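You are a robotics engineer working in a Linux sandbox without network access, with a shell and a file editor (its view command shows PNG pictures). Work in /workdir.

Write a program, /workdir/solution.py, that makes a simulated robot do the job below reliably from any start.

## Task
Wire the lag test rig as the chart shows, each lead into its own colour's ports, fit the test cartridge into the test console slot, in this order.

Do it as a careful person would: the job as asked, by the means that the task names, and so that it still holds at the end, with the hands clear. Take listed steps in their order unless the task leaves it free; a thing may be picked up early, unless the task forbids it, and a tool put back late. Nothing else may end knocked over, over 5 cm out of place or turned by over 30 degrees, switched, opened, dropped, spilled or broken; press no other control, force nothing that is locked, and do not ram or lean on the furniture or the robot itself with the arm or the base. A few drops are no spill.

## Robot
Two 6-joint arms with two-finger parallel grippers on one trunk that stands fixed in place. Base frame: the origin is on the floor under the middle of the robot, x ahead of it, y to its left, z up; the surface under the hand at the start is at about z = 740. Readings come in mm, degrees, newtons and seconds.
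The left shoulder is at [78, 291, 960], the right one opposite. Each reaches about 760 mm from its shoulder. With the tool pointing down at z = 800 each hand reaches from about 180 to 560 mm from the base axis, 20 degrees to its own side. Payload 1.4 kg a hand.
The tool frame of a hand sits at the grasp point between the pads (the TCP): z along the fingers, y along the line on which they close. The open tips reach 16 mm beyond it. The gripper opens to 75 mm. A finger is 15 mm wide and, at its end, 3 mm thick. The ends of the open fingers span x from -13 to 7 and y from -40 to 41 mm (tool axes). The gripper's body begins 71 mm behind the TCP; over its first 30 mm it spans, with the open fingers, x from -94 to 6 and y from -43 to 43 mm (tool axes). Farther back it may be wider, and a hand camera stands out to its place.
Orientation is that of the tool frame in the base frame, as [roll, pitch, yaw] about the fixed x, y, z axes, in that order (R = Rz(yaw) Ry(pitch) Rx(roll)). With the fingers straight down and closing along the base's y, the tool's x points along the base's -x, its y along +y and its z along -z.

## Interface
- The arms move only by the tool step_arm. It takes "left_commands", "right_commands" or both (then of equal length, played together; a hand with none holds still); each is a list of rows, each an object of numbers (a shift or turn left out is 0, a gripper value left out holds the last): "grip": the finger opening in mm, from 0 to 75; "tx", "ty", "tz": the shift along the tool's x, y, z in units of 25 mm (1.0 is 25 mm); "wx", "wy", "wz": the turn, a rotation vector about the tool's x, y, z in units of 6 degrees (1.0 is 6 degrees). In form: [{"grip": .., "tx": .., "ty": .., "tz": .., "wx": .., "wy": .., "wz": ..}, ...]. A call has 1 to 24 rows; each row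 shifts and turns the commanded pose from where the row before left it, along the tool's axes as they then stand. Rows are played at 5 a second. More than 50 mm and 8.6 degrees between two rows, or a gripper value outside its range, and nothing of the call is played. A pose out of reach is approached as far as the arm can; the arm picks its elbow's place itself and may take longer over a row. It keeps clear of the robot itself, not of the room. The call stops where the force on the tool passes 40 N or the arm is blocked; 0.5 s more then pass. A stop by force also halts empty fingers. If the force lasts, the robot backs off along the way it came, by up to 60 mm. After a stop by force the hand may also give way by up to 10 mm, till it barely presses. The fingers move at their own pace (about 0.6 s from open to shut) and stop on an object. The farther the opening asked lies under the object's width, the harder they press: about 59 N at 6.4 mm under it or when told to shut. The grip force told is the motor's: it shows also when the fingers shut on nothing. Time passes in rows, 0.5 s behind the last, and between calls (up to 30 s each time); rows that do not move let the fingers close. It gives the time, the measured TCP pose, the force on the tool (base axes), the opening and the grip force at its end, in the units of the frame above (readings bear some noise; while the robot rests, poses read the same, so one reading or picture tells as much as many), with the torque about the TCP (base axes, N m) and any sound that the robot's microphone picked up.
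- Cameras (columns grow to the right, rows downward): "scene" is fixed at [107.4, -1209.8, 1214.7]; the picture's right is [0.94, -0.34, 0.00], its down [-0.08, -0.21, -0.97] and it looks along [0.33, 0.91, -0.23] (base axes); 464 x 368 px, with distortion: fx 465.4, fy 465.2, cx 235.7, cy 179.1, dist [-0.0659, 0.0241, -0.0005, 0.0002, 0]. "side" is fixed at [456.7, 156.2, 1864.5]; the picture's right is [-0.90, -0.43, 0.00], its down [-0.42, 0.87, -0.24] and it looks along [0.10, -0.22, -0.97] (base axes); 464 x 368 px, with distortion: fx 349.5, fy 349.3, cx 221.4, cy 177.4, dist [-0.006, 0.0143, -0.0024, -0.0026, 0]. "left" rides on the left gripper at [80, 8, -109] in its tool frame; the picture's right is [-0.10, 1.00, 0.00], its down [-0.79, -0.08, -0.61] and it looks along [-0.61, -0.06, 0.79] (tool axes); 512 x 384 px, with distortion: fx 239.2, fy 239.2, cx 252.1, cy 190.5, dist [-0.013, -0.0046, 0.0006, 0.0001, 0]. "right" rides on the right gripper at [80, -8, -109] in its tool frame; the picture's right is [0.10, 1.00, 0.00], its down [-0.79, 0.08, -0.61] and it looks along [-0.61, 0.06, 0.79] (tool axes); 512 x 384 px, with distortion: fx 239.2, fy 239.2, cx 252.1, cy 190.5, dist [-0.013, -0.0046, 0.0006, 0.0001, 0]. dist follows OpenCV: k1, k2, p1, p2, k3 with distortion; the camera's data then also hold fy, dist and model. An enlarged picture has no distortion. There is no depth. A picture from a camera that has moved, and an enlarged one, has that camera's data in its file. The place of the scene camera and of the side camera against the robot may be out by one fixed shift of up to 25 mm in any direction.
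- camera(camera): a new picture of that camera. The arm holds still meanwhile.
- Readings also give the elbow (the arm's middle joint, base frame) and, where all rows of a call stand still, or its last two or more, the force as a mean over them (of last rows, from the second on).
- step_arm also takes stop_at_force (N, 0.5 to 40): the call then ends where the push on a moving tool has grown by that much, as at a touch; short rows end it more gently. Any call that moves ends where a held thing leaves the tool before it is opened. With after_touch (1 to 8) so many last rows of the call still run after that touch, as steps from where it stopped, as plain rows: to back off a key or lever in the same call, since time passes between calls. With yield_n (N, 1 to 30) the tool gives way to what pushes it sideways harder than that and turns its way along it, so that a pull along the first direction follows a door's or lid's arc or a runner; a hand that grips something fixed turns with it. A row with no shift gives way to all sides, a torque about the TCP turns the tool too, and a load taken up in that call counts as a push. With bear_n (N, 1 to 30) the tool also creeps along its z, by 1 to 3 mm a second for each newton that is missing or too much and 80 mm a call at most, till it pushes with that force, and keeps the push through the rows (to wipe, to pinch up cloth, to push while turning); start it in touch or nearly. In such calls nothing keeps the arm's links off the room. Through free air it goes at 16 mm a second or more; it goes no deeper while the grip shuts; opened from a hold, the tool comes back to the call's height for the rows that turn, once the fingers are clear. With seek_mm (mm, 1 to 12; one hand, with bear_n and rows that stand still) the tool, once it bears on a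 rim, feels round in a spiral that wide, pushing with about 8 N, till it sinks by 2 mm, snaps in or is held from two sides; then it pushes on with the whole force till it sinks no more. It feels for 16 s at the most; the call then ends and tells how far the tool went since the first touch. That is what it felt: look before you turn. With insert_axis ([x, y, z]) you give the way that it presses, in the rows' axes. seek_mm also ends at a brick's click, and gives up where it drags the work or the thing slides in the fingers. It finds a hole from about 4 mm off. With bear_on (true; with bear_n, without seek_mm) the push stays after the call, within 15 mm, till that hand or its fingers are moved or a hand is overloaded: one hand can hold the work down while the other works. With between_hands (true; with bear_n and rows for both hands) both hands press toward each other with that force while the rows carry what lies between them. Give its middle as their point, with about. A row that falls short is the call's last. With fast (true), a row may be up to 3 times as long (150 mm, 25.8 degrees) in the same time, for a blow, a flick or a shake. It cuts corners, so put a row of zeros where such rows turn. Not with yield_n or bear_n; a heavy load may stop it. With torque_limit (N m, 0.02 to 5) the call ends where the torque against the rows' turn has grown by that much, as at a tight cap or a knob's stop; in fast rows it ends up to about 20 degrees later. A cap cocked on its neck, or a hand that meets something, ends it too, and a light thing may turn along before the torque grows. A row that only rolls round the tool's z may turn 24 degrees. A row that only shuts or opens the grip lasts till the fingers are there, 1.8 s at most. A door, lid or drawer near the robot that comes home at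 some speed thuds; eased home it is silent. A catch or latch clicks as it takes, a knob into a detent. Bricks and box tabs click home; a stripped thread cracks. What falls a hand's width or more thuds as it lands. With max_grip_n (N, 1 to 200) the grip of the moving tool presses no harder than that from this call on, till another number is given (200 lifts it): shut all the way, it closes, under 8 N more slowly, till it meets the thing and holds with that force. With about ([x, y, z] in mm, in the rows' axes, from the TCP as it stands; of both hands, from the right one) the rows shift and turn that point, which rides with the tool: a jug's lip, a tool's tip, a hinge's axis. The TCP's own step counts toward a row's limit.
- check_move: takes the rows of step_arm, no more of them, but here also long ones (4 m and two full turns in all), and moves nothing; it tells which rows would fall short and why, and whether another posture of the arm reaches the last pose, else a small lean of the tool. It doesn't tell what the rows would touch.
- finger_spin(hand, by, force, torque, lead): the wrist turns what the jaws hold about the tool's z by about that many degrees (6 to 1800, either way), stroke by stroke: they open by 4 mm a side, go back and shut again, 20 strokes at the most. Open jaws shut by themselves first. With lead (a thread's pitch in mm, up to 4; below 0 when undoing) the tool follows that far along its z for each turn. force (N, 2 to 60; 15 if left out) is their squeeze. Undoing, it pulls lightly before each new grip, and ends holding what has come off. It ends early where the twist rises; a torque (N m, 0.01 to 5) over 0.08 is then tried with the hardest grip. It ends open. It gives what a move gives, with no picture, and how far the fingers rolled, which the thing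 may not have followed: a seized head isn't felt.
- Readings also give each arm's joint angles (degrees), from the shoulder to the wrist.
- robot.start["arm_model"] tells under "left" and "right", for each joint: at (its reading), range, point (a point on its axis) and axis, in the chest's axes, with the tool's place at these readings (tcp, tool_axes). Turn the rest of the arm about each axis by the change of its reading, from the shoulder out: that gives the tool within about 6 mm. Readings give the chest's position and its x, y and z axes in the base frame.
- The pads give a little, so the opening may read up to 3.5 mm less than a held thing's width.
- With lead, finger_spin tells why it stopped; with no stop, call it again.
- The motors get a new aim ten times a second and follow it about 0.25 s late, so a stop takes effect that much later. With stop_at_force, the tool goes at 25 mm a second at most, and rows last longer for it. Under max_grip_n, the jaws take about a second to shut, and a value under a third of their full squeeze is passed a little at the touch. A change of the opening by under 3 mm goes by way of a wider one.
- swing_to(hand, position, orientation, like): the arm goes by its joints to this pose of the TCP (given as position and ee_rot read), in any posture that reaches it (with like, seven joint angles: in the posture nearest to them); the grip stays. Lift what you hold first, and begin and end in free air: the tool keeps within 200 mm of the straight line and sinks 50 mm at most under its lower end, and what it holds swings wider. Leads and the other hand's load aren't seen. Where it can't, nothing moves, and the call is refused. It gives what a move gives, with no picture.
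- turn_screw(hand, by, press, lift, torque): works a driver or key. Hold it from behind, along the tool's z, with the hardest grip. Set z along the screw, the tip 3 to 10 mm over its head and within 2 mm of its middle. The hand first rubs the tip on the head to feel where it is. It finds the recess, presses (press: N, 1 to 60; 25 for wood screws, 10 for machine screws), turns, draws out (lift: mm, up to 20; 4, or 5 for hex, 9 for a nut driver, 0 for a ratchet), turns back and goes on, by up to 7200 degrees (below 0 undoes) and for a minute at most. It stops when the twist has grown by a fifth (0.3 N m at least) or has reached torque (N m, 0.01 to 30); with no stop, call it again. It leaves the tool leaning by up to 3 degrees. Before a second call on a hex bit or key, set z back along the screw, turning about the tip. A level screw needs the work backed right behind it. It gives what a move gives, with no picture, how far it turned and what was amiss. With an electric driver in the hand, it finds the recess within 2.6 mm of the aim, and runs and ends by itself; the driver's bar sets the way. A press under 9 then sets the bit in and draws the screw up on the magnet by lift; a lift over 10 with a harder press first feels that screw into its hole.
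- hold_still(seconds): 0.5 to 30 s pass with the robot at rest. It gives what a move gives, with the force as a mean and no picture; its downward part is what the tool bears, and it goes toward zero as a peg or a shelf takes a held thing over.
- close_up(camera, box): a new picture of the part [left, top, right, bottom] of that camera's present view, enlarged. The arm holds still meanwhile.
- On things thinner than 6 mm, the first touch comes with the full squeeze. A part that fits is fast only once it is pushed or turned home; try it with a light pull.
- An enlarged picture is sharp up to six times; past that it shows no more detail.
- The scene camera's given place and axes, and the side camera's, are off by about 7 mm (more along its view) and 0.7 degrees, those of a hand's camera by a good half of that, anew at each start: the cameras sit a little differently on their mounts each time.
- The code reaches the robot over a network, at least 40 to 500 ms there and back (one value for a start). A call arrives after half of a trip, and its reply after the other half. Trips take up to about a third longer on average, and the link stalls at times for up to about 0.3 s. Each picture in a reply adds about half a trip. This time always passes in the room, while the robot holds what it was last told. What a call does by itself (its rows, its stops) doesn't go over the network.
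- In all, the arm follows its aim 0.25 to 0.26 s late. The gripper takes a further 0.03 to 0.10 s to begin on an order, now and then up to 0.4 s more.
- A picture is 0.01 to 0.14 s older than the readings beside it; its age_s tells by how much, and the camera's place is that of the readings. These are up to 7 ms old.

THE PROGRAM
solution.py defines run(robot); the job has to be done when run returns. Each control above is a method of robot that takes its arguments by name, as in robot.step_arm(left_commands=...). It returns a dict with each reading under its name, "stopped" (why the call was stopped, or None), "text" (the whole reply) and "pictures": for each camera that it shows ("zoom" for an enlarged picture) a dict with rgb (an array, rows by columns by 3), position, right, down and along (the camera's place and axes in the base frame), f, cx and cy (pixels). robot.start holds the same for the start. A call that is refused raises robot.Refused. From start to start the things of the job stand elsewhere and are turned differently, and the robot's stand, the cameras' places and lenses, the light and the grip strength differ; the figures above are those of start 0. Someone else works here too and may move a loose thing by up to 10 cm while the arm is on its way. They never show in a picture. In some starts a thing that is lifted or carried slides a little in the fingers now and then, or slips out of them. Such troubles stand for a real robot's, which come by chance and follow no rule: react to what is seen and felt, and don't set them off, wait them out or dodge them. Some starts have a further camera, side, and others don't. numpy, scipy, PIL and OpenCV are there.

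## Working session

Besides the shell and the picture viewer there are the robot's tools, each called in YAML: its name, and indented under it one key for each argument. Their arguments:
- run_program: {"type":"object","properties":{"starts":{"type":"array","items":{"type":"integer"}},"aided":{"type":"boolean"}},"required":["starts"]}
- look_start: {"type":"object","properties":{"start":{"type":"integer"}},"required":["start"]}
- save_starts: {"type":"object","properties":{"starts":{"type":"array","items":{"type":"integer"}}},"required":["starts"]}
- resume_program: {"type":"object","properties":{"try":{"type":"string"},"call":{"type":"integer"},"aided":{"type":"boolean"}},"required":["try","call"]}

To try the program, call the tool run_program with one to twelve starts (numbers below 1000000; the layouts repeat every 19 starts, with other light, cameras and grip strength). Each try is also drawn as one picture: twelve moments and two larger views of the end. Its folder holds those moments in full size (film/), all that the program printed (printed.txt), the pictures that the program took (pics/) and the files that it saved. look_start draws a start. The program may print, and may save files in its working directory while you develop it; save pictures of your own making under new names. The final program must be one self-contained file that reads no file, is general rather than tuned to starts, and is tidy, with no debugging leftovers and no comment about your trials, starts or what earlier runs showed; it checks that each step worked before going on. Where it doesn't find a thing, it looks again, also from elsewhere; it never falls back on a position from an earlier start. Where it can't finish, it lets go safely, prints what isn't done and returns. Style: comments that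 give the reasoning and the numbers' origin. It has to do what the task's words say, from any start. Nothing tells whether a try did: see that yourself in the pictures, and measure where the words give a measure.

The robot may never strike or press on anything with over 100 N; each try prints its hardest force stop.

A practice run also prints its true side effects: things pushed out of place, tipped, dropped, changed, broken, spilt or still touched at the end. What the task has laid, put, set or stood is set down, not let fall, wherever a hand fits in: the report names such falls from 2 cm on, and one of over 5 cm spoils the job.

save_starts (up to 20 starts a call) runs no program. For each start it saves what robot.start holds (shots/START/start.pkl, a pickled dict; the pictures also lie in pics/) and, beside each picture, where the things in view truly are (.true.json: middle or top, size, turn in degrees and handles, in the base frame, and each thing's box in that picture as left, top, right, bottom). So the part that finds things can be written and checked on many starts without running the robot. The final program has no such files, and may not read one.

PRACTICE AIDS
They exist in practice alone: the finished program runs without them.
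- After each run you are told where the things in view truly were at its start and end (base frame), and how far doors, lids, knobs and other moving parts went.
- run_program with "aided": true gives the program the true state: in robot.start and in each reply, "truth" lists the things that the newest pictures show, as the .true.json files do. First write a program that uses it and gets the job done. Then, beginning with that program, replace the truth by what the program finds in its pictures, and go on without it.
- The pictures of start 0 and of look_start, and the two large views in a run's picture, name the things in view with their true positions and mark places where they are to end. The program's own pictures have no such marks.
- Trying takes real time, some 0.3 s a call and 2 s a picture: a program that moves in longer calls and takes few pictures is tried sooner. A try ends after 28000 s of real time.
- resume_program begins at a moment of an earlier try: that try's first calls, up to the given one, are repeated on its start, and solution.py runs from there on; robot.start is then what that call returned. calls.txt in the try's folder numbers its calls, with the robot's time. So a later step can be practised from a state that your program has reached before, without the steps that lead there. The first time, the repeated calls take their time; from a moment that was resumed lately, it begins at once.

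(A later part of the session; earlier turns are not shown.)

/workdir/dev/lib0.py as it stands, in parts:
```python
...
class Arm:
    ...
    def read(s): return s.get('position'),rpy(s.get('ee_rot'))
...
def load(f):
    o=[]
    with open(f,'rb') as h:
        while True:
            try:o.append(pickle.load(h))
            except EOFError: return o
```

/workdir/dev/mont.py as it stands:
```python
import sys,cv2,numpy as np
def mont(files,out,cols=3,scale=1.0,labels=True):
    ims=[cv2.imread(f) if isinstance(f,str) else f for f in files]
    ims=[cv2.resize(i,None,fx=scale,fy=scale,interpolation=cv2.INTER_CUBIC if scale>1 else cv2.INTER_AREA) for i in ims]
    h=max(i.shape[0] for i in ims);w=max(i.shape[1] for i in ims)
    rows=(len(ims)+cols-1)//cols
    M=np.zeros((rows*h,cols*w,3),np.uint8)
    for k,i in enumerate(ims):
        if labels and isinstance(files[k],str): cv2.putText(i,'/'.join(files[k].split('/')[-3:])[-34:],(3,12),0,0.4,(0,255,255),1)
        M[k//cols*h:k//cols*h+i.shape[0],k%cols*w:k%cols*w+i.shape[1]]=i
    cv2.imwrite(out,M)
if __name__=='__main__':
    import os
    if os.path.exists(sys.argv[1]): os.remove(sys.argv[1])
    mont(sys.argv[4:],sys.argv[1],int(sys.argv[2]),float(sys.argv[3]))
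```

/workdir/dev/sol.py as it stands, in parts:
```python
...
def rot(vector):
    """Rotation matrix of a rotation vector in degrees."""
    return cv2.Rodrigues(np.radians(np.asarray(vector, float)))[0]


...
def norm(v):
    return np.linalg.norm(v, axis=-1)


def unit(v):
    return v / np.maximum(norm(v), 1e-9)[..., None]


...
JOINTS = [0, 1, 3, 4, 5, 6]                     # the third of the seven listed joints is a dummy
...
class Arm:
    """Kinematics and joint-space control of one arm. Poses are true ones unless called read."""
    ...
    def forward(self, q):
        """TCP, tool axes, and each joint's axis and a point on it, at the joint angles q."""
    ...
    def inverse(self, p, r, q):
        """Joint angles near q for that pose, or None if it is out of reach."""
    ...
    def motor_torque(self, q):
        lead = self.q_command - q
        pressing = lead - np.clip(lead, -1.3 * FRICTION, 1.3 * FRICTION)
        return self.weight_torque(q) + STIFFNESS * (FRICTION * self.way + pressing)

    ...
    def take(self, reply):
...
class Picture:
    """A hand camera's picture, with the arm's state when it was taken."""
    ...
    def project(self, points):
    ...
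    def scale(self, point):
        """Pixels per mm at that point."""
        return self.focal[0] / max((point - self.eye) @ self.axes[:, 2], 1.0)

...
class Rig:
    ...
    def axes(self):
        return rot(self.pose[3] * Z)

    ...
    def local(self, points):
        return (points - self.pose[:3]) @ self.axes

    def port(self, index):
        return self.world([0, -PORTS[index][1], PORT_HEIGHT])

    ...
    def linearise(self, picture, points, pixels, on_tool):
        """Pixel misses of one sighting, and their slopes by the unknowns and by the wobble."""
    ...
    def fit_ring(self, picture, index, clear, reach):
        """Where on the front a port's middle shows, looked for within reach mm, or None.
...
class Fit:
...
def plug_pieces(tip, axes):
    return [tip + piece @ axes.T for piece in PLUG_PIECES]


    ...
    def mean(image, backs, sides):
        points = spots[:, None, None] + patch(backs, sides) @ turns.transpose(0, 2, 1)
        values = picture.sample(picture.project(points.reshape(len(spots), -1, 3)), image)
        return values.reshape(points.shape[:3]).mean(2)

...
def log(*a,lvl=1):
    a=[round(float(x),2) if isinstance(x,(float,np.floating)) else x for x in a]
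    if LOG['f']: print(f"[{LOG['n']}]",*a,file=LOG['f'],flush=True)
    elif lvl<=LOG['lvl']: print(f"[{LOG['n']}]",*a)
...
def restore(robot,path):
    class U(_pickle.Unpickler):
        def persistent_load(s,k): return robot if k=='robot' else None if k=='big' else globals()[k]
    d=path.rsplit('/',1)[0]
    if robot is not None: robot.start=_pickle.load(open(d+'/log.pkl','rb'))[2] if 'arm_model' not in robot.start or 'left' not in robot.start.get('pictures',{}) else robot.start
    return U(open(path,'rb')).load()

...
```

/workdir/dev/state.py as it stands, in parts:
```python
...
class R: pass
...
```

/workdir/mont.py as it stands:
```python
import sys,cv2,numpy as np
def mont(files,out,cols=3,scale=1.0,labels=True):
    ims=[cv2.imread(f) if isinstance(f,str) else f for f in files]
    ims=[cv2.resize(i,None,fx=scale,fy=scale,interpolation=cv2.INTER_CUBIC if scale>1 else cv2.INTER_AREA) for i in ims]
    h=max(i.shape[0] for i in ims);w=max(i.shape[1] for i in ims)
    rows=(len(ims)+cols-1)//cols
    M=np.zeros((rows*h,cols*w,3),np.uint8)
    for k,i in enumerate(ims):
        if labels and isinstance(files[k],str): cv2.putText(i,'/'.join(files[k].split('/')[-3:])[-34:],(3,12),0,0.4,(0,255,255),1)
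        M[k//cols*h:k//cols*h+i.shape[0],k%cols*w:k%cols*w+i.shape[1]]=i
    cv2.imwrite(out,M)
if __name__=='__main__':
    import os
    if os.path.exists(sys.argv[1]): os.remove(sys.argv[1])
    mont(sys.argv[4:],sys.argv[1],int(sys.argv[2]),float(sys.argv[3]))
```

```bash
cd /workdir/dev && cat util.py show.py; sed -n 523,530p ../runs/015_start0/calls.txt; python3 show.py 015_start0 3 1 523-535
```

```text
import sys; sys.path.insert(0,'/workdir/dev')
from sol import *
from scipy.spatial import cKDTree
import sol,pickle,glob
from lib0 import load
from mont import mont
def draw(pic,*sets,scale=1.5,crop=None,gamma=0.8):
    im=(255*(pic.rgb/255)**gamma).astype(np.uint8)[...,::-1];o=np.zeros(2)
    if crop is not None:
        c,s=crop;o=np.clip(np.array(c)-s/2,0,np.maximum(pic.size-s,0)).astype(int);im=im[o[1]:o[1]+s,o[0]:o[0]+s]
    im=cv2.resize(im,None,fx=scale,fy=scale,interpolation=cv2.INTER_CUBIC)
    for pts,col in zip(sets,[(255,0,255),(0,255,0),(255,255,0),(0,0,255)]):
        for u in (np.array(pts).reshape(-1,2)-o+.5)*scale-.5:
            u=np.round(u).astype(int)
            if 0<=u[0]<im.shape[1] and 0<=u[1]<im.shape[0]: im[u[1],u[0]]=col;im[u[1],u[0]-1]=col
    return im
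"""show.py RUN cols scale calls... : pictures of those calls (a-b ranges)"""
import sys,cv2,numpy as np
from lib0 import load
import pickle
d,cols,sc=sys.argv[1],int(sys.argv[2]),float(sys.argv[3]);want=set()
for a in sys.argv[4:]:
    a=list(map(int,a.split('-')));want|=set(range(a[0],a[-1]+1))
ims=[];f=open(f'/workdir/runs/{d}/log.pkl','rb')
for n in range(max(want)+1):
    try:e=pickle.load(f)
    except EOFError:break
    if n in want:
        for p in e[2].get('pictures',{}).values():
            im=cv2.resize((255*(np.asarray(p['rgb'])[...,::-1]/255)**.75).astype(np.uint8),(int(512*sc),int(384*sc)),interpolation=cv2.INTER_AREA)
            cv2.putText(im,str(n),(3,14),0,.5,(0,255,255));ims.append(im)
ims+=[ims[0]*0]*(-len(ims)%cols)
cv2.imwrite('/workdir/tmp/a.png',np.vstack([np.hstack(ims[i:i+cols]) for i in range(0,len(ims),cols)]))
523 871.6 s step_arm
524 874.6 s step_arm
525 874.8 s close_up
526 877.3 s step_arm
527 877.6 s close_up
528 880.5 s step_arm
529 880.7 s close_up
530 884.4 s step_arm
```

View /workdir/tmp/a.png

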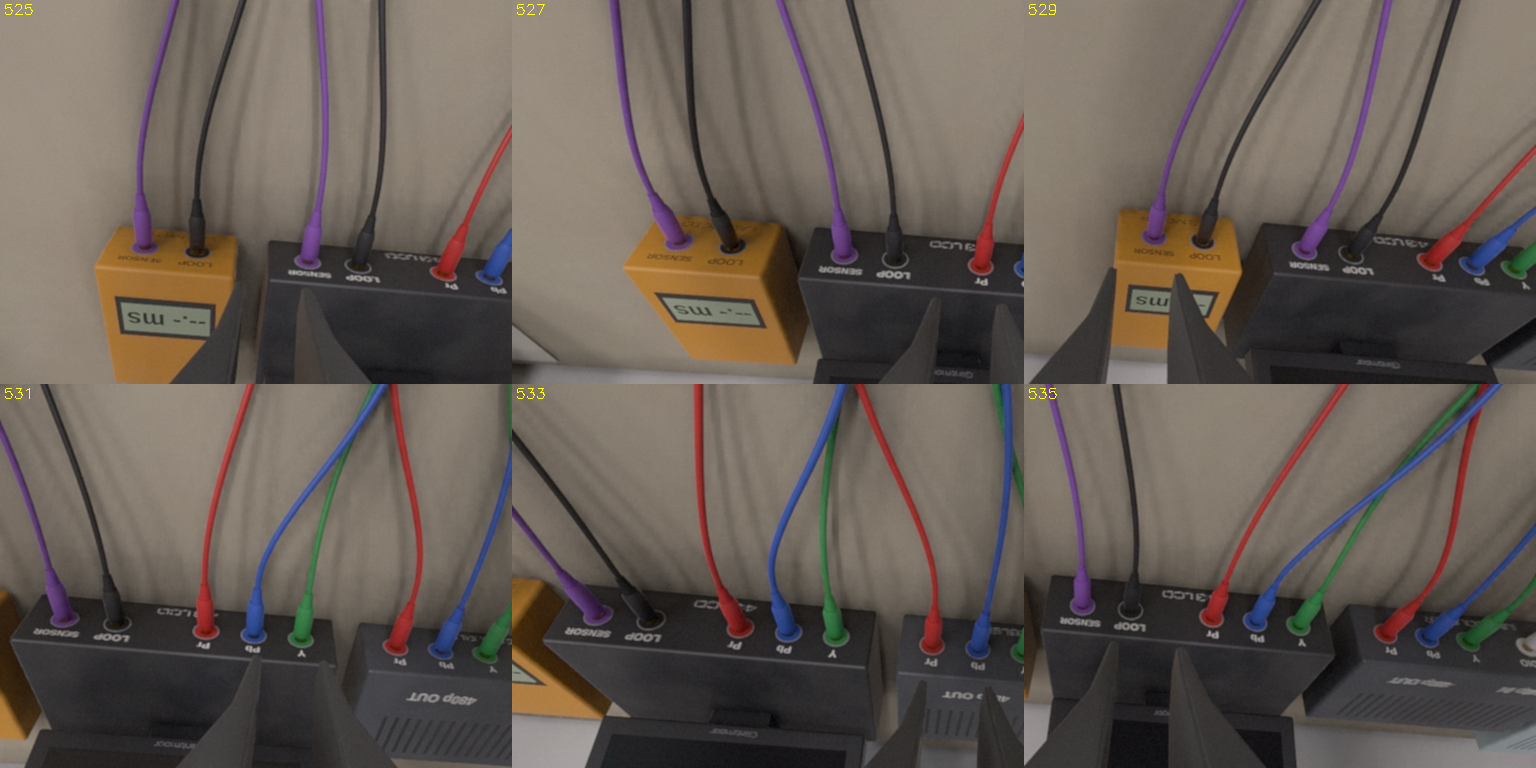

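```bash
cd /workdir/dev && cat >> state.py <<'E'
def arounds(d):
    """call triples of all look_around pictures in a run"""
    f=open(f'/workdir/runs/{d}/log.pkl','rb');out=[];n=-1
    while True:
        try:name,k,rep,_=pickle.load(f)
        except EOFError:break
        n+=1
        if name=='close_up' and abs(k['box'][2]-k['box'][0]-512/1.8)<2: out.append(n)
    return [tuple(out[i:i+3]) for i in range(0,len(out)-2,3)]
def scenes(d,only=None):
    """(wiring, pictures) for each look_around, in one pass through the log"""
    D=f'/workdir/runs/{d}';cks=sorted(int(x.split('_')[-1][:-4]) for x in glob.glob(D+'/ck_*.pkl'))
    f=open(D+'/log.pkl','rb');r=R();r.start=pickle.load(f)[2];w=None;n=0;pics=[]
    while True:
        if n in cks: w,col=restore(r,f'{D}/ck_{n}.pkl');j=w.place;pics=[]
        try: name,k,rep,_=pickle.load(f)
        except EOFError: break
        n+=1
        if w is None: continue
        if name=='step_arm':
            for a in j.rig.arms:
                rows=k.get(a.side+'_commands')
                if rows:
                    p,A=a.command
                    for v in rows:
                        p=p+A@[25*v.get(x,0) for x in('tx','ty','tz')];A=A@rot([6*v.get(x,0) for x in('wx','wy','wz')])
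                    a.command=(p,A);q0=np.array(rep[a.side+'_joint angles'])[JOINTS];q=a.inverse(p,A,q0)
                    if rep['stopped'] or q is None: q=q0;a.command=a.forward(q)[:2]
                    a.q_command=q;a.take(rep)
        elif name=='close_up' and abs(k['box'][2]-k['box'][0]-512/1.8)<2:
            data=list(rep['pictures'].values())[0];p=Picture(data,getattr(j,k['camera']));p.n=n;p.age=data.get('age_s');pics.append(p)
            if len(pics)==3:
                if not only or any(q.n in only for q in pics): yield w,col,pics
                pics=[]
                if only and n>max(only): return
E
cat > t13.py <<'E'
from state import *
for w,col,pics in scenes(sys.argv[1]):
    j,rig=w.place,w.rig
    hid=[pc for i,d in j.plugged.items() for pc in plug_pieces(rig.port(i)+d*rig.axes[:,0],rig.axes)]
    s=''
    for p in pics:
        clear=p.clear(1,hid);o=[]
        for i in range(14):
            px=p.project(rig.port(i));fc=unit(rig.port(i)-p.eye)@rig.axes[:,0]
            if np.all(abs(px/p.size-.5)<.47) and fc>.2:
                at=rig.fit_ring(p,i,clear,4.5)
                if at is not None:o.append((p.project(at)-px)/p.scale(at))
        o=np.array(o).reshape(-1,2)
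        s+=f" | {p.n} f{fc:.2f} n{len(o)} "+(f"{np.median(o,0)} sd{o.std(0)}" if len(o) else '')
    print(pics[0].arm.side[0],s)
E
python3 t13.py 015_start0 | head -22
```

```text
l  | 46 f0.31 n6 [0.63 0.79] sd[0.09 0.2 ] | 48 f0.47 n6 [2.49 1.16] sd[0.22 0.31] | 50 f0.35 n7 [-0.99  0.65] sd[0.13 0.02]
l  | 72 f0.33 n5 [-0.96  0.64] sd[0.15 0.13] | 74 f0.49 n6 [2.77 0.94] sd[0.18 0.26] | 76 f0.37 n8 [-0.26  0.58] sd[0.05 0.11]
l  | 104 f0.28 n3 [0.37 1.1 ] sd[1.92 1.01] | 106 f0.43 n3 [0.98 0.54] sd[2.85 0.53] | 108 f0.33 n4 [-0.72  0.58] sd[1.86 0.92]
l  | 134 f0.27 n2 [-0.79  1.29] sd[0.11 0.13] | 136 f0.43 n2 [1.77 0.55] sd[0.1 0.1] | 138 f0.33 n3 [-4.67  0.66] sd[1.62 1.14]
r  | 168 f0.51 n6 [0.22 0.22] sd[1.75 0.79] | 170 f0.54 n7 [-2.56  0.44] sd[0.11 0.15] | 172 f0.72 n6 [ 1.65 -0.08] sd[1.89 0.95]
r  | 201 f0.53 n5 [-0.83 -0.21] sd[1.89 0.83] | 203 f0.56 n8 [0.58 0.3 ] sd[1.58 0.27] | 205 f0.73 n5 [ 2.37 -0.17] sd[0.27 0.28]
r  | 232 f0.66 n0  | 234 f0.68 n6 [1.26 0.28] sd[0.13 0.22] | 236 f0.83 n8 [0.87 0.01] sd[2.32 1.04]
r  | 250 f0.66 n1 [-0.49  0.55] sd[0. 0.] | 252 f0.67 n6 [-1.78  0.57] sd[0.17 0.3 ] | 254 f0.81 n8 [1.2  0.17] sd[2.36 0.64]
r  | 278 f0.68 n0  | 280 f0.70 n5 [-1.5   0.47] sd[0.13 0.15] | 282 f0.84 n6 [ 0.99 -0.35] sd[1.9  0.94]
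r  | 312 f0.59 n7 [0.3  0.09] sd[2.35 0.5 ] | 314 f0.64 n5 [-0.72  0.88] sd[0.05 0.04] | 316 f0.76 n7 [ 1.67 -1.1 ] sd[2.56 1.16]
r  | 338 f0.61 n4 [ 2.33 -0.4 ] sd[2.04 0.92] | 340 f0.62 n6 [-2.22  0.48] sd[0.74 0.26] | 342 f0.78 n6 [1.54 0.1 ] sd[2.37 1.13]
r  | 376 f0.65 n3 [-4.82 -0.84] sd[2.54 0.64] | 378 f0.76 n1 [-1.04  0.27] sd[0. 0.] | 380 f0.73 n4 [-1.8  -1.02] sd[2.64 1.36]
r  | 408 f0.64 n3 [-4.73 -0.98] sd[2.38 0.64] | 410 f0.77 n1 [-2.69 -0.31] sd[0. 0.] | 412 f0.72 n3 [-3.59 -1.77] sd[2.98 1.36]
r  | 438 f0.49 n4 [-2.98  1.29] sd[0.85 0.4 ] | 440 f0.53 n3 [0.42 0.86] sd[0.54 1.03] | 442 f0.67 n2 [ 1.12 -0.  ] sd[0.08 0.04]
r  | 461 f0.49 n3 [-0.91  0.43] sd[3.57 1.47] | 463 f0.52 n5 [-2.46  1.52] sd[2.55 1.08] | 465 f0.68 n2 [-1.35  0.43] sd[0.1  0.02]
r  | 495 f0.52 n7 [-2.15  1.01] sd[4.48 1.43] | 497 f0.55 n6 [-3.27  2.14] sd[0.58 0.49] | 499 f0.72 n6 [-4.17 -0.93] sd[0.22 1.66]
r  | 525 f0.49 n3 [3.32 0.24] sd[3.48 0.26] | 527 f0.59 n1 [-2.77  0.55] sd[0. 0.] | 529 f0.67 n7 [-4.3 -2.2] sd[2.72 1.44]
r  | 531 f0.47 n6 [-4.16  0.97] sd[1.58 0.8 ] | 533 f0.51 n3 [-2.49  1.28] sd[0.44 0.3 ] | 535 f0.70 n5 [-3.75 -2.19] sd[0.61 1.15]
l  | 538 f0.39 n3 [-4.24  2.31] sd[2.19 0.72] | 540 f0.60 n5 [-5.18  0.7 ] sd[3.87 1.17] | 542 f0.42 n4 [-0.12  0.23] sd[4.14 2.29]
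l  | 544 f0.27 n4 [-1.3   1.86] sd[1.37 0.45] | 546 f0.40 n2 [2.28 1.25] sd[0.08 0.02] | 548 f0.31 n4 [-1.44  2.23] sd[1.54 0.2 ]
r  | 551 f0.59 n4 [-4.68 -0.75] sd[0.3  1.31] | 553 f0.66 n0  | 555 f0.77 n2 [-3.86 -2.77] sd[0.14 0.34]
r  | 557 f0.78 n0  | 559 f0.80 n0  | 561 f0.88 n0 
```

```bash
cd /workdir/dev && cat > t13.py <<'E'
from state import *
rows=[]
for d in sys.argv[1:]:
  for w,col,pics in scenes(d):
    j,rig=w.place,w.rig
    hid=[pc for i,d_ in j.plugged.items() for pc in plug_pieces(rig.port(i)+d_*rig.axes[:,0],rig.axes)]
    for k,p in enumerate(pics):
        clear=p.clear(1,hid);o=[];J=[]
        for i in range(14):
            px=p.project(rig.port(i));fc=unit(rig.port(i)-p.eye)@rig.axes[:,0]
            if np.all(abs(px/p.size-.5)<.47) and fc>.2 and i not in j.plugged:
                at=rig.fit_ring(p,i,clear,3.5)
                if at is not None:o.append((p.project(at)-px)/p.scale(at));J.append(rig.linearise(p,rig.local(rig.port(i))[None],px[None],False)[2]/p.scale(at))
        o=np.array(o).reshape(-1,2)
        if len(o)>=2:
            m=np.median(o,0);g=norm(o-m)<.6
            if g.sum()>=2 and g.mean()>.5: rows.append((d,p.arm.side,p.n,k,o[g].mean(0),p.torque,np.array(J)[g].mean(0),p.age,p.q))
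pickle.dump(rows,open('/workdir/tmp/al.pkl','wb'))
for r in rows[:24]:print(r[1][0],r[2],r[3],r[4],'tq',r[5],'J',r[6][0].round(1),r[7])
E
python3 t13.py 015_start{0,3,9,15}
```

```text
l 46 0 [0.66 0.76] tq [ 0.49 -9.83 -7.54 -0.03 -0.14 -0.1 ] J [ 9.3 -0.7 -1.7 -1.9 -5.4 -1.3] 0.048
l 48 1 [2.52 1.12] tq [  0.49 -12.81  -4.33  -0.42   0.17   0.11] J [ 8.8 -0.8 -4.3 -4.9 -5.2 -1.5] 0.026
l 50 2 [-0.97  0.65] tq [ -0.49 -10.34  -4.19  -0.71  -0.1   -0.1 ] J [10.7 -1.1  0.5  1.1 -6.9 -2.2] 0.023
l 72 0 [-0.96  0.65] tq [-0.49 -9.98 -6.44 -0.27 -0.15 -0.11] J [ 9.3 -0.9 -2.  -2.2 -5.2 -1.4] 0.036
l 74 1 [2.82 0.88] tq [  0.49 -13.81  -4.29  -0.43   0.18   0.11] J [ 8.6 -0.9 -4.2 -4.8 -4.9 -1.4] 0.034
l 76 2 [-0.24  0.57] tq [ -0.49 -10.23  -4.18  -0.7   -0.09  -0.1 ] J [10.9 -1.4 -0.1  0.6 -7.1 -2.4] 0.041
l 104 0 [0.4  1.06] tq [-0.49 -8.96 -6.43 -0.26 -0.14 -0.1 ] J [ 9.7 -2.  -0.6  0.6 -5.8 -1.8] 0.032
l 106 1 [1.17 0.6 ] tq [  0.49 -11.5   -4.25  -0.68   0.15   0.11] J [ 9.  -0.7 -3.4 -3.5 -5.4 -1.3] 0.032
l 108 2 [-0.7   0.57] tq [-0.64 -9.95 -4.18 -0.71 -0.13 -0.1 ] J [10.8 -0.8  2.4  3.  -7.3 -2.9] 0.029
l 134 0 [-0.78  1.29] tq [ -0.49 -12.45  -3.94  -0.26  -0.14  -0.1 ] J [ 9.5 -1.1 -0.2  0.5 -5.8 -1.7] 0.047
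l 136 1 [1.77 0.55] tq [  0.49 -11.44  -4.28  -0.7    0.15   0.11] J [ 9.  -0.8 -3.4 -3.5 -5.5 -1.3] 0.048
r 168 0 [0.29 0.22] tq [ 0.49 -9.95 -6.47 -0.03 -0.13  0.1 ] J [-9.3  1.2  2.8  3.   4.9  1.8] 0.045
r 170 1 [-2.59  0.46] tq [  0.49 -13.69  -3.77  -0.57   0.21   0.1 ] J [-8.4  0.8  4.6  5.8  4.6  2.4] 0.046
r 172 2 [ 1.69 -0.03] tq [-0.49 -9.96 -4.05 -0.65 -0.05 -0.1 ] J [-10.5   1.9   1.8   1.1   6.3   2.5] 0.023
r 201 0 [-0.98 -0.13] tq [ 0.49 -9.55 -6.48 -0.04 -0.13  0.11] J [-8.8  0.2  2.6  3.4  5.   1.8] 0.036
r 203 1 [0.58 0.3 ] tq [ -0.6  -13.05  -4.28  -0.38   0.2   -0.1 ] J [-8.5  1.   4.9  5.6  4.7  2.3] 0.048
r 205 2 [ 2.38 -0.18] tq [-0.49 -9.67 -4.12 -0.68 -0.06  0.11] J [-10.4   1.7   1.3   0.6   6.4   2.4] 0.024
r 234 1 [1.26 0.21] tq [ -0.49 -10.18  -4.05  -0.64   0.2   -0.1 ] J [-8.9  1.   5.4  5.6  5.5  3.3] 0.037
r 236 2 [0.91 0.05] tq [-0.49 -7.38 -4.08 -0.73 -0.09 -0.1 ] J [-10.1   0.6  -0.3  -0.5   6.9   3.5] 0.024
r 252 1 [-1.78  0.62] tq [  0.49 -10.63  -4.14  -0.41   0.2   -0.1 ] J [-8.7  1.   5.3  5.3  5.2  2.9] 0.024
r 254 2 [1.28 0.21] tq [-0.64 -8.12 -3.19 -0.73 -0.1  -0.1 ] J [-10.    0.7   0.   -0.3   6.9   3.1] 0.031
r 280 1 [-1.56  0.4 ] tq [ 0.49 -9.77 -3.45 -0.65  0.19 -0.1 ] J [-8.9  0.9  5.2  5.3  5.7  3.2] 0.037
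r 282 2 [ 1.24 -0.34] tq [-0.49 -7.28 -4.04 -0.76 -0.11  0.11] J [-10.1   0.4  -0.9  -1.1   7.1   3.7] 0.047
r 312 0 [0.45 0.14] tq [-0.49 -8.83 -6.46 -0.3  -0.12 -0.1 ] J [-9.1 -0.2  0.4  0.7  5.6  1.4] 0.033
```

```bash
cd /workdir/dev && cat > t14.py <<'E'
from state import *
rows=pickle.load(open('/workdir/tmp/al.pkl','rb'))
for d in sorted({r[0] for r in rows}):
  for side in('left','right'):
    R_=[r for r in rows if r[0]==d and r[1]==side]
    y=np.array([r[4][0] for r in R_])
    A=np.array([[r[6][0,0]*np.tanh(r[5][0]/.2),r[6][0,4]*np.tanh(r[5][4]/.2),r[6][0,5]*np.tanh(r[5][5]/.2),1] for r in R_])
    out=''
    for cols in([0,3],[0,1,3],[0,1,2,3]):
        c=np.linalg.lstsq(A[:,cols],y,rcond=None)[0];out+=f' {c} rms {np.std(y-A[:,cols]@c):.2f} |'
    print(d,side,len(y),f'{y.std():.2f}',out, 'v',np.mean([r[4][1] for r in R_]).round(2),np.std([r[4][1] for r in R_]).round(2))
E
python3 t14.py
```

```text
015_start0 left 11 1.33  [0.12 0.69] rms 0.67 | [ 0.06 -0.22  0.8 ] rms 0.53 | [ 0.06 -0.27  0.29  0.75] rms 0.53 | v 0.79 0.25
015_start0 right 23 1.54  [ 0.15 -0.2 ] rms 0.69 | [ 0.14 -0.09 -0.19] rms 0.64 | [ 0.14 -0.09  0.01 -0.19] rms 0.64 | v 0.27 0.48
015_start15 left 31 1.62  [0.14 0.94] rms 1.08 | [ 0.13 -0.23  0.83] rms 0.85 | [ 0.14 -0.21  0.39  0.83] rms 0.78 | v 0.75 0.57
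015_start15 right 6 1.01  [ 0.07 -0.46] rms 0.76 | [ 0.05 -0.22 -0.5 ] rms 0.50 | [ 0.14 -0.12  0.77 -0.21] rms 0.25 | v 0.58 0.5
015_start3 left 24 1.46  [0.14 0.85] rms 0.72 | [ 0.11 -0.14  0.77] rms 0.63 | [ 0.11 -0.14  0.03  0.78] rms 0.63 | v 0.59 0.55
015_start3 right 23 1.46  [ 0.13 -0.2 ] rms 0.95 | [ 0.1  -0.29 -0.05] rms 0.54 | [ 0.11 -0.3   0.2  -0.05] rms 0.53 | v 0.1 0.66
015_start9 left 37 1.82  [0.13 0.5 ] rms 1.46 | [ 0.11 -0.41  0.47] rms 0.89 | [ 0.11 -0.41  0.02  0.47] rms 0.89 | v 1.14 1.12
015_start9 right 17 1.48  [ 0.13 -0.49] rms 0.87 | [ 0.1  -0.12 -0.51] rms 0.80 | [ 0.11 -0.12  0.23 -0.54] rms 0.76 | v 0.5 0.45
```

```bash
cd /workdir && cat seg.sh; W=150 ./seg.sh 015_start9 90 106 "hold|settle|nudge|feel|MISS|ring " ; echo; W=150 ./seg.sh 015_start9 296 311 "hold|settle|nudge|feel|MISS|ring "
```

```text
#!/bin/bash
# seg.sh RUN a b [pattern]
awk -F'[][]' -v a=$2 -v b=$3 '$2>=a && $2<=b' /workdir/runs/$1/log.txt | grep -E "${4:-.}" | grep -v "ring ok" | cut -c1-${W:-130}
[92] hold [ 1.13  0.04 -0.94  0.19  1.3 ] 0.82 1.0
[95] hold [ 1.18  0.08 -1.09  0.33  1.54] 0.83 1.0
[95]   ring 9 [0.08 0.21] 0.11
[95]   settle [ 2.53 -2.45 -4.74] [0. 0. 0.]
[96]   settle [ 1.37 -1.71 -2.57] [0.15 0.57 0.19]
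[97]    nudge [ 0.    0.    1.   -0.86  0.66  0.  ] [ 0.1  -0.01  1.98 -1.12  1.    0.  ] [-0.07 -0.01 -0.04 -0.09 -0.07  0.  ]
[97]   settle [-0.32  0.99  2.38] [1.35 0.23 0.57]
[98]    nudge [ 0.   -0.   -0.88  0.   -0.35  0.  ] [-0.03 -0.02 -1.82 -0.01 -0.59 -0.  ] [-0.07 -0.01  0.4  -0.09 -0.07  0.  ]
[98]   settle [-0.26  0.19 -2.79] [0.2  1.7  0.47]
[99]    nudge [ 0.   -0.    0.87  0.27  0.    0.28] [ 0.    0.02  1.44  0.23 -0.    0.3 ] [-0.07 -0.01  0.33 -0.09 -0.07  0.  ]
[99]   settle [0.12 0.06 1.54] [0.86 0.25 0.58]
[100]    nudge [ 0.    0.   -0.52  0.    0.    0.  ] [-0.01 -0.    0.03 -0.16  0.   -0.1 ] [-0.07 -0.01  0.28 -0.09 -0.07  0.  ]
[100]   settle [0.02 0.08 1.61] [0.84 0.34 0.56]
[101]    nudge [ 0.    0.   -0.54  0.    0.    0.  ] [ 0.01  0.02 -0.06 -0.07 -0.   -0.  ] [-0.07 -0.01  0.28 -0.09 -0.07  0.  ]
[101]   settle [-0.03 -0.01  1.61] [0.8  0.42 0.55]
[103] feel [-0.13  0.08 -2.61]
[105] hold [ 1.08  0.08 -1.03  0.48  1.47] 0.8 0.75
[105]   ring 9 [0.12 0.54] 0.21
[105] MISS [-0.01  0.24 -3.15] [-0.    0.25 -3.16]

[296]   settle [-0.1  -0.56 -0.08] [ 1.21  0.5  -1.62]
[300] hold [-1.26  0.02 -2.17  0.1  -1.3 ] 0.88 0.94
[303] hold [-2.67 -0.17 -1.46 -0.07 -1.5 ] 0.81 0.89
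[303]   ring 8 [0.28 0.55] 0.17
[303]   settle [ 3.57 -1.89 -7.07] [0. 0. 0.]
[304]   settle [ 1.31 -1.49 -0.58] [0.1  0.76 0.21]
[305]    nudge [ 0.    0.    0.35 -0.65  0.56 -0.28] [ 0.07 -0.03  0.73 -0.96  0.91 -0.11] [-0.05 -0.   -0.18  0.07  0.12 -0.03]
[305]   settle [-0.41  0.78  0.73] [0.76 1.37 0.47]
[306]    nudge [ 0.    0.   -0.3   0.   -0.28  0.  ] [ 0.04 -0.01 -0.01 -0.01 -0.21  0.  ] [-0.05 -0.   -0.18  0.07  0.12 -0.03]
[306]   settle [-0.12  0.27  0.67] [0.69 1.36 0.41]
[308] feel [-1.36 -2.53 -2.03]
[310] hold [-2.36 -0.06 -1.67 -0.07 -1.4 ] 0.81 0.68
[310]   ring 8 [-0.98  1.22] 0.27
[310] MISS [-0.77 -2.05 -2.94] [-0.   -1.98 -3.28]
```

```bash
cd /workdir/dev && cat >> state.py <<'E'
def replay(d):
    """yields (call, arm, q before, joint commands per row, q after, reply) for each step_arm"""
    f=open(f'/workdir/runs/{d}/log.pkl','rb');r=R();r.start=pickle.load(f)[2];arms=[Arm(r,'left'),Arm(r,'right')];n=0
    while True:
        try: name,k,rep,_=pickle.load(f)
        except EOFError: break
        n+=1
        if name!='step_arm': continue
        for a in arms:
            rows=k.get(a.side+'_commands')
            if rows:
                p,A=a.command;q=a.q_command;qs=[q];q0=a.q
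                for v in rows:
                    p=p+A@[25*v.get(x,0) for x in('tx','ty','tz')];A=A@rot([6*v.get(x,0) for x in('wx','wy','wz')])
                    q2=a.inverse(p,A,q);q=q if q2 is None else q2;qs.append(q)
                a.command=(p,A);a.q_command=q;a.take(rep)
                if rep['stopped']: a.q_command=a.q;a.command=a.forward(a.q)[:2]
                yield n,a,q0,np.array(qs),a.q,rep
E
cat > t15.py <<'E'
from state import *
import re
D=[]
for d in sys.argv[1:]:
    L={int(m[0]):np.array(re.sub(r'[\[\]]',' ',m[1]).split(),float).reshape(3,6) for m in re.findall(r'^\[(\d+)\]\s+nudge (.*)',open(f'../runs/{d}/log.txt').read(),re.M)}
    for n,a,q0,qs,q1,rep in replay(d):
        if rep['stopped']: break
        if n in L:
            step=L[n][0];rest=qs[-1]-step;dev=qs[1:]-rest;k=dev[abs(dev).sum(1).argmax()]
            D.append((step,k,rest-q0,q1-q0,np.full(6,len(qs)-1),qs[0]-q0,q0))
D=np.array(D);np.save('../tmp/nud.npy',D)
im=np.full((600,1200,3),255,np.uint8)
for j in range(6):
    s,k,b,m,rows=[D[:,i,j] for i in range(5)];u=abs(s)>.05;sg=np.sign(s[u]);x=(k+b)[u]*sg;y=m[u]*sg;ox,oy=j%3*400+10,j//3*300+280
    for t in range(6):cv2.line(im,(ox+t*70,oy),(ox+t*70,oy-260),(220,)*3)
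    for t in range(5):cv2.line(im,(ox,oy-t*60),(ox+380,oy-t*60),(220,)*3)
    for a_,b_,r_,g in zip(x,y,rows[u],sg):cv2.circle(im,(int(ox+a_*70),int(oy-b_*120)),2,(0,0,255) if r_>2 else (200,0,0) if g>0 else (0,150,0),-1)
    print(j,u.sum(),'rms',np.sqrt(np.mean((m-s)[u]**2)).round(2),'idle rms',m[~u].std().round(3))
cv2.imwrite('../tmp/a.png',im)
E
python3 t15.py 015_start{0,3,9,15}
```

```text
0 0 rms nan idle rms 0.063
1 1 rms 0.17 idle rms 0.043
2 87 rms 0.49 idle rms 0.039
3 169 rms 0.24 idle rms 0.062
4 171 rms 0.16 idle rms 0.057
5 82 rms 0.18 idle rms 0.054
numpy/_core/fromnumeric.py:3860: RuntimeWarning: Mean of empty slice.
  return _methods._mean(a, axis=axis, dtype=dtype,
numpy/_core/_methods.py:144: RuntimeWarning: invalid value encountered in scalar divide
  ret = ret.dtype.type(ret / rcount)
```

View /workdir/tmp/a.png

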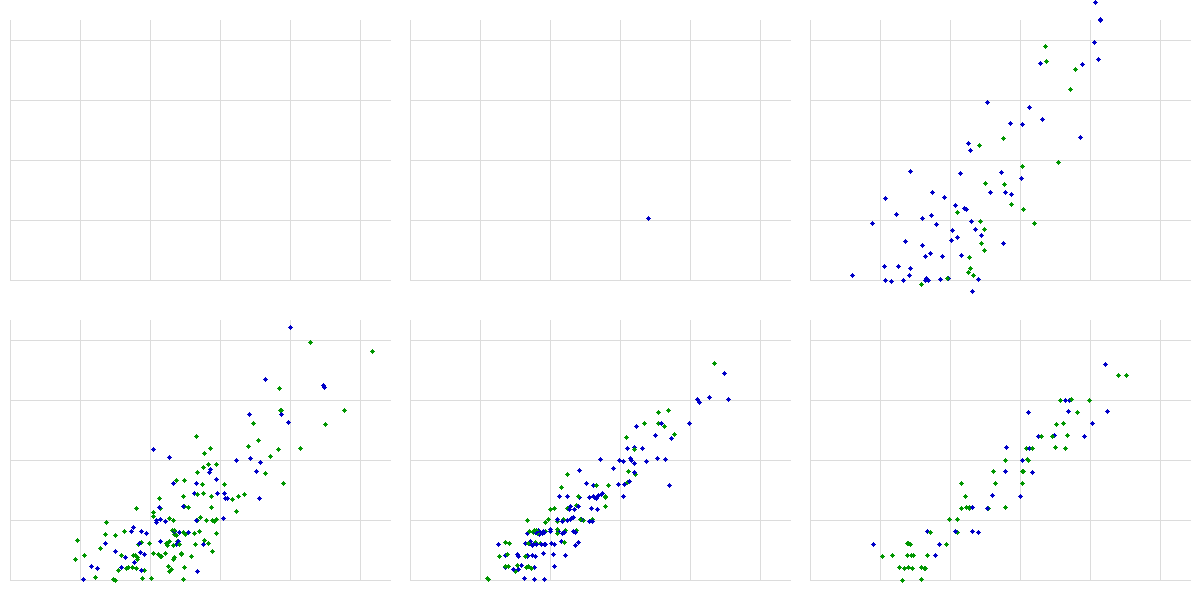

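```bash
cd /workdir && cat > touches.py <<'E'
import sys,re,numpy as np
np.set_printoptions(precision=1,suppress=True)
num=lambda s:np.array(re.findall(r'-?\d+\.?\d*(?:e-?\d+)?',s),float)
out=[]
for d in sys.argv[1:]:
    L=open(f'runs/{d}/log.txt').read().splitlines();last=None
    for i,l in enumerate(L):
        n,t=l.split(']',1)
        if 'PORT' in t:port=int(num(t)[0])
        if 'PLUG' in t:side=t.split()[2][0]
        if 'settle' in t:last=num(t)[:3]
        if ' hold' in t:h=num(t)[:5]
        if 'feel' in t and last is not None:
            nxt=next(x for x in L[i+1:]+['END'] if re.search('MISS|snap|FAILED|END|CKPT',x))
            out.append((port,side,last[1],last[2],num(t),'MISS '+str(num(nxt)[5:7]) if 'MISS' in nxt else '',d[9:]+n));last=None
for o in sorted(out,key=lambda o:o[3]):
    if o[5] or '-a' in sys.argv or abs(o[3])>.55:print(o[0],o[1],f'{o[2]:.1f} {o[3]:.1f}',*o[4:])
print(len(out),sum(bool(o[5]) for o in out))
ok=np.array([o[4] for o in out if not o[5]]);print(ok.mean(0),ok.std(0))
E
python3 touches.py 015_start{0,3,9,15}
```

```text
Traceback (most recent call last):
  File "/workdir/touches.py", line 8, in <module>
    n,t=l.split(']',1)
    ^^^
ValueError: not enough values to unpack (expected 2, got 1)
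```

```bash
cd /workdir && sed -i "s/n,t=l.split(']',1)/n,_,t=l.partition(']')/" touches.py && python3 touches.py 015_start{0,3,9,15}
```

```text
3 l 0.1 -1.4 [ 4.3 -0.2  1.8]  0[127
4 l 0.2 -1.2 [1.6 0.2 2.6]  0[193
12 r -0.4 -1.0 [3.6 0.6 1.6]  0[431
12 r -0.2 -0.8 [2.1 1.3 1.2]  9[262
3 l 0.2 -0.7 [3.8 1.3 1.3]  3[145
5 l -0.3 -0.7 [4.6 1.2 1.5]  15[570
0 l -0.2 -0.7 [ 4.2 -0.3  1.7]  15[65
9 r -0.3 -0.6 [ 4.1 -0.1  0.8]  9[126
2 l 0.1 -0.6 [4.2 0.5 1.2]  3[261
2 l 0.3 -0.6 [-0.6  2.5 -1.5] MISS [ 3.1 -1.3] 9[538
8 r -0.1 -0.6 [ 3.2 -0.6  0.7]  3[395
8 r 0.1 -0.5 [ 0.1 -0.6 -0.7] MISS [-0.  -0.2] 9[379
1 l 0.0 -0.4 [-2.  -0.3 -3.3] MISS [-0.3 -2.9] 9[603
13 r 0.4 -0.3 [0.1 1.8 0.1] MISS [-0.1  0.2] 9[153
4 l -0.5 -0.3 [-0.1  3.6 -1.7] MISS [ 2.1 -2.2] 9[794
11 r 0.7 -0.3 [-1.1 -0.2 -0.9] MISS [-0.9 -1.3] 0[365
4 l 0.2 -0.1 [-0.8  1.5 -1. ] MISS [ 0.8 -2.2] 15[491
4 l 0.1 0.0 [-0.3  2.1 -0.5] MISS [ 1.2 -2. ] 15[515
11 r -0.7 0.1 [-0.4 -0.5 -1.7] MISS [-0.2 -1.7] 3[611
3 l 0.7 0.3 [-0.2  1.4 -0.5] MISS [ 0.5 -1.8] 15[321
3 l 0.2 0.3 [-1.9  3.9 -3.3] MISS [ 2.8 -4.1] 9[656
13 r 0.1 0.4 [ 0.5 -0.6 -1.3] MISS [-0.3 -1.1] 15[181
1 l 0.6 0.5 [0.8 0.2 0.5] MISS [0.4 0.9] 0[155
7 r -0.2 0.5 [ 0.6 -0.8 -0.9] MISS [-0.3 -0.6] 3[340
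8 r -0.1 0.6 [-1.2 -2.6 -2.1] MISS [-2.  -3.3] 9[335
7 r -0.5 0.6 [-0.4 -1.7 -2.4] MISS [-1.3 -2.8] 3[316
7 r 0.2 0.7 [5.5 0.9 0.9]  0[225
8 r 0.3 0.7 [-1.4 -2.5 -2. ] MISS [-2.  -3.3] 9[308
7 l 0.2 0.7 [ 0.5  3.3 -2. ] MISS [ 2.2 -2.6] 15[411
6 l 0.4 0.8 [5.2 0.8 0.8]  3[516
10 r -0.5 1.4 [ 2.3  0.3 -1.2]  9[229
9 r -0.0 1.6 [-0.1  0.1 -2.6] MISS [ 0.2 -3.2] 9[103
62 19
[3.8 0.5 1. ] [1.1 0.6 0.7]
```

```bash
cd /workdir && P="PLUG|hover|down|closed|hold|lift|snag"; for x in "3 433 447" "9 618 625" "9 676 705" "15 336 342" "15 445 458" "9 431 448" "9 561 577" "0 236 245" "0 442 456"; do set -- $x; echo "-- $x"; W=105 ./seg.sh 015_start$1 $2 $3 "$P"; done; cat runs/015_start*/log.txt | grep -B1 closed | grep down | tr -d '[]' | awk '{n++;for(i=3;i<=5;i++){s[i]+=$i;q[i]+=$i*$i}}END{for(i=3;i<=5;i++)print s[i]/n, sqrt(q[i]/n-(s[i]/n)^2)}'
```

```text
-- 3 433 447
[433] PLUG blue left [ -90.69 -175.43   10.86] [ 49.37 -13.7 ] cost 0.33 True 37 19.6 -4.0
[436] hover [-1.27 -0.89 -0.57] -1.0 0.93 149
[442] down [-0.17 -1.75  0.67]
[446] down [ 0.38 -0.17  3.67]
[447] closed 0.0
-- 9 618 625
[618] PLUG white left [ -38.17 -166.12   16.77] [-35.72  -1.06] cost 0.52 True 31 17.3 None
[621] hover [-0.29  2.93  0.17] 2.41 0.4 173
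[624] down [1.24 0.17 2.74]
[625] closed 0.0
-- 9 676 705
[676] PLUG green left [-132.03 -299.42   10.62] [ 8.57 -1.12] cost 3.34 True 31 19.6 8.0
[679] hover [-2.54 -0.93 -1.44] -0.22 0.95 170
[684] down [ 0.03 -2.54  4.7 ]
[690] down [ 2.64 -4.51  6.95]
[691] closed 0.0
[700] PLUG green left [-133.03 -304.44   14.01] [ 9.32 -2.29] cost 1.39 False 60 10.7 None
[703] hover [-0.37  1.77 -3.81] -0.65 0.96 137
[704] down [-6.03 -1.13  1.71]
[705] closed 0.0
-- 15 336 342
[336] PLUG white left [-44.3  -26.16   9.44] [15.39 -0.3 ] cost 0.44 True 40 19.6 None
[339] hover [ 2.46  0.2  -3.22] 0.08 0.95 152
[341] down [ 0.04 -0.25  0.9 ]
[342] closed 0.0
-- 15 445 458
[445] PLUG green left [ -76.23 -292.29    5.81] [13.72 -4.81] cost 1.25 True 40 19.6 -10.0
[448] hover [-0.06 -0.61 -1.72] 2.61 0.67 157
[451] down [-1.07  1.05  0.02]
[457] down [ 0.24 -0.76  6.58]
[458] closed 0.0
-- 9 431 448
[431] PLUG yellow left [-110.13 -131.77   13.15] [-30.03  -2.72] cost 0.24 True 31 19.6 4.0
[434] hover [-0.04  0.89 -5.78] -0.32 0.94 165
[438] down [-1.27 -0.79 -0.69]
[444] down [-0.61 -0.54 -0.25]
[445] closed 8.8
[445] lift [-2.19  8.2   0.  ] 39.35
[447] hold [ 6.12 -0.33  3.8  -1.57  0.22] 0.37 0.44
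-- 9 561 577
[561] PLUG white left [-63.92 -84.12  10.89] [-8.24 -2.23] cost 0.0 True 31 19.6 None
[564] hover [ 0.37  2.15 -5.32] 0.19 0.9 167
[566] down [0.62 0.68 1.7 ]
[567] closed 8.2
[567] lift [0. 0. 0.] 47.61
[569] hold [-0.22  0.   -5.66 -0.58  9.4 ] 0.71 0.61
[569] snag 0.0
[572] hold [-1.14  0.06 -6.51 -0.37 -2.62] 0.69 0.33
-- 0 236 245
[236] PLUG red right [-167.63 -427.54    3.85] [ 6.59 -4.53] cost 0.0 True 31 19.6 None
[239] hover [-1.27  0.69  1.92] 2.11 0.93 160
[242] down [0.4  1.11 1.5 ]
[243] closed 9.9
[243] lift [0. 0. 0.] 34.7
[245] hold [-1.7   0.02  0.4  -0.12  2.99] 0.97 1.0
[245] snag 0.0
-- 0 442 456
[442] PLUG blue right [-126.29 -283.52    3.64] [-10.48  -6.73] cost 0.03 True 31 19.6 0.0
[445] hover [-3.44  0.91  2.7 ] 4.38 0.77 165
[448] down [1.25 1.   1.59]
[453] down [-0.53 -0.3   1.35]
[454] closed 9.9
[454] lift [-4.81  6.99  0.  ] 50.7
[456] hold [ 0.36  0.21 -5.5  -0.11 35.61] 0.94 0.91
[456] snag 0.03
-0.282024 1.39449
-0.214643 1.01686
1.17798 1.51194
```

```bash
cd /workdir/dev && cat > t16.py <<'E'
from state import *
import re
for d in sys.argv[1:]:
    T=open(f'../runs/{d}/log.txt').read()
    L={int(m[0]):np.array(m[1].split(),float) for m in re.findall(r'^\[(\d+)\]\s+ring \d+ \[(.*?)\] 0.[012]\d?\n.*ring ok\n.*settle',T,re.M)}
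    D={'left':[],'right':[]}
    for n,a,q0,qs,q1,rep in replay(d):
        if n+1 in L: D[a.side].append(np.r_[L[n+1],np.tanh(a.motor_torque(a.q)/.2)[[0,4,5]],1])
    for s,v in D.items():
        v=np.array(v);c=np.linalg.solve(v[:,2:].T@v[:,2:]+.3*np.eye(4),v[:,2:].T@v[:,0]);print(d,s,len(v),v[:,:2].mean(0),v[:,:2].std(0),c,np.std(v[:,0]-v[:,2:]@c).round(2))
E
python3 t16.py 015_start{0,3,9,15}
```

```text
015_start0 left 6 [0.62 0.87] [0.13 0.14] [ 0.02 -0.01  0.01  0.61] 0.12
015_start0 right 7 [0.32 0.42] [0.33 0.17] [-0.28  0.3  -0.07  0.19] 0.22
015_start3 left 6 [0.5  0.67] [0.17 0.13] [-0.02  0.03 -0.24  0.39] 0.16
015_start3 right 6 [ 0.11 -0.14] [0.21 0.27] [-0.05 -0.18 -0.02  0.05] 0.19
015_start9 left 7 [ 0.01 -0.02] [0.36 1.21] [-0.4   0.03  0.15 -0.1 ] 0.11
015_start9 right 8 [0.37 0.26] [0.34 0.19] [-0.26  0.19  0.55  0.27] 0.23
015_start15 left 8 [0.52 0.69] [0.47 0.15] [-0.19 -0.75 -0.23  0.3 ] 0.23
015_start15 right 6 [0.31 0.31] [0.38 0.5 ] [-0.13 -0.24  0.17  0.21] 0.35
```

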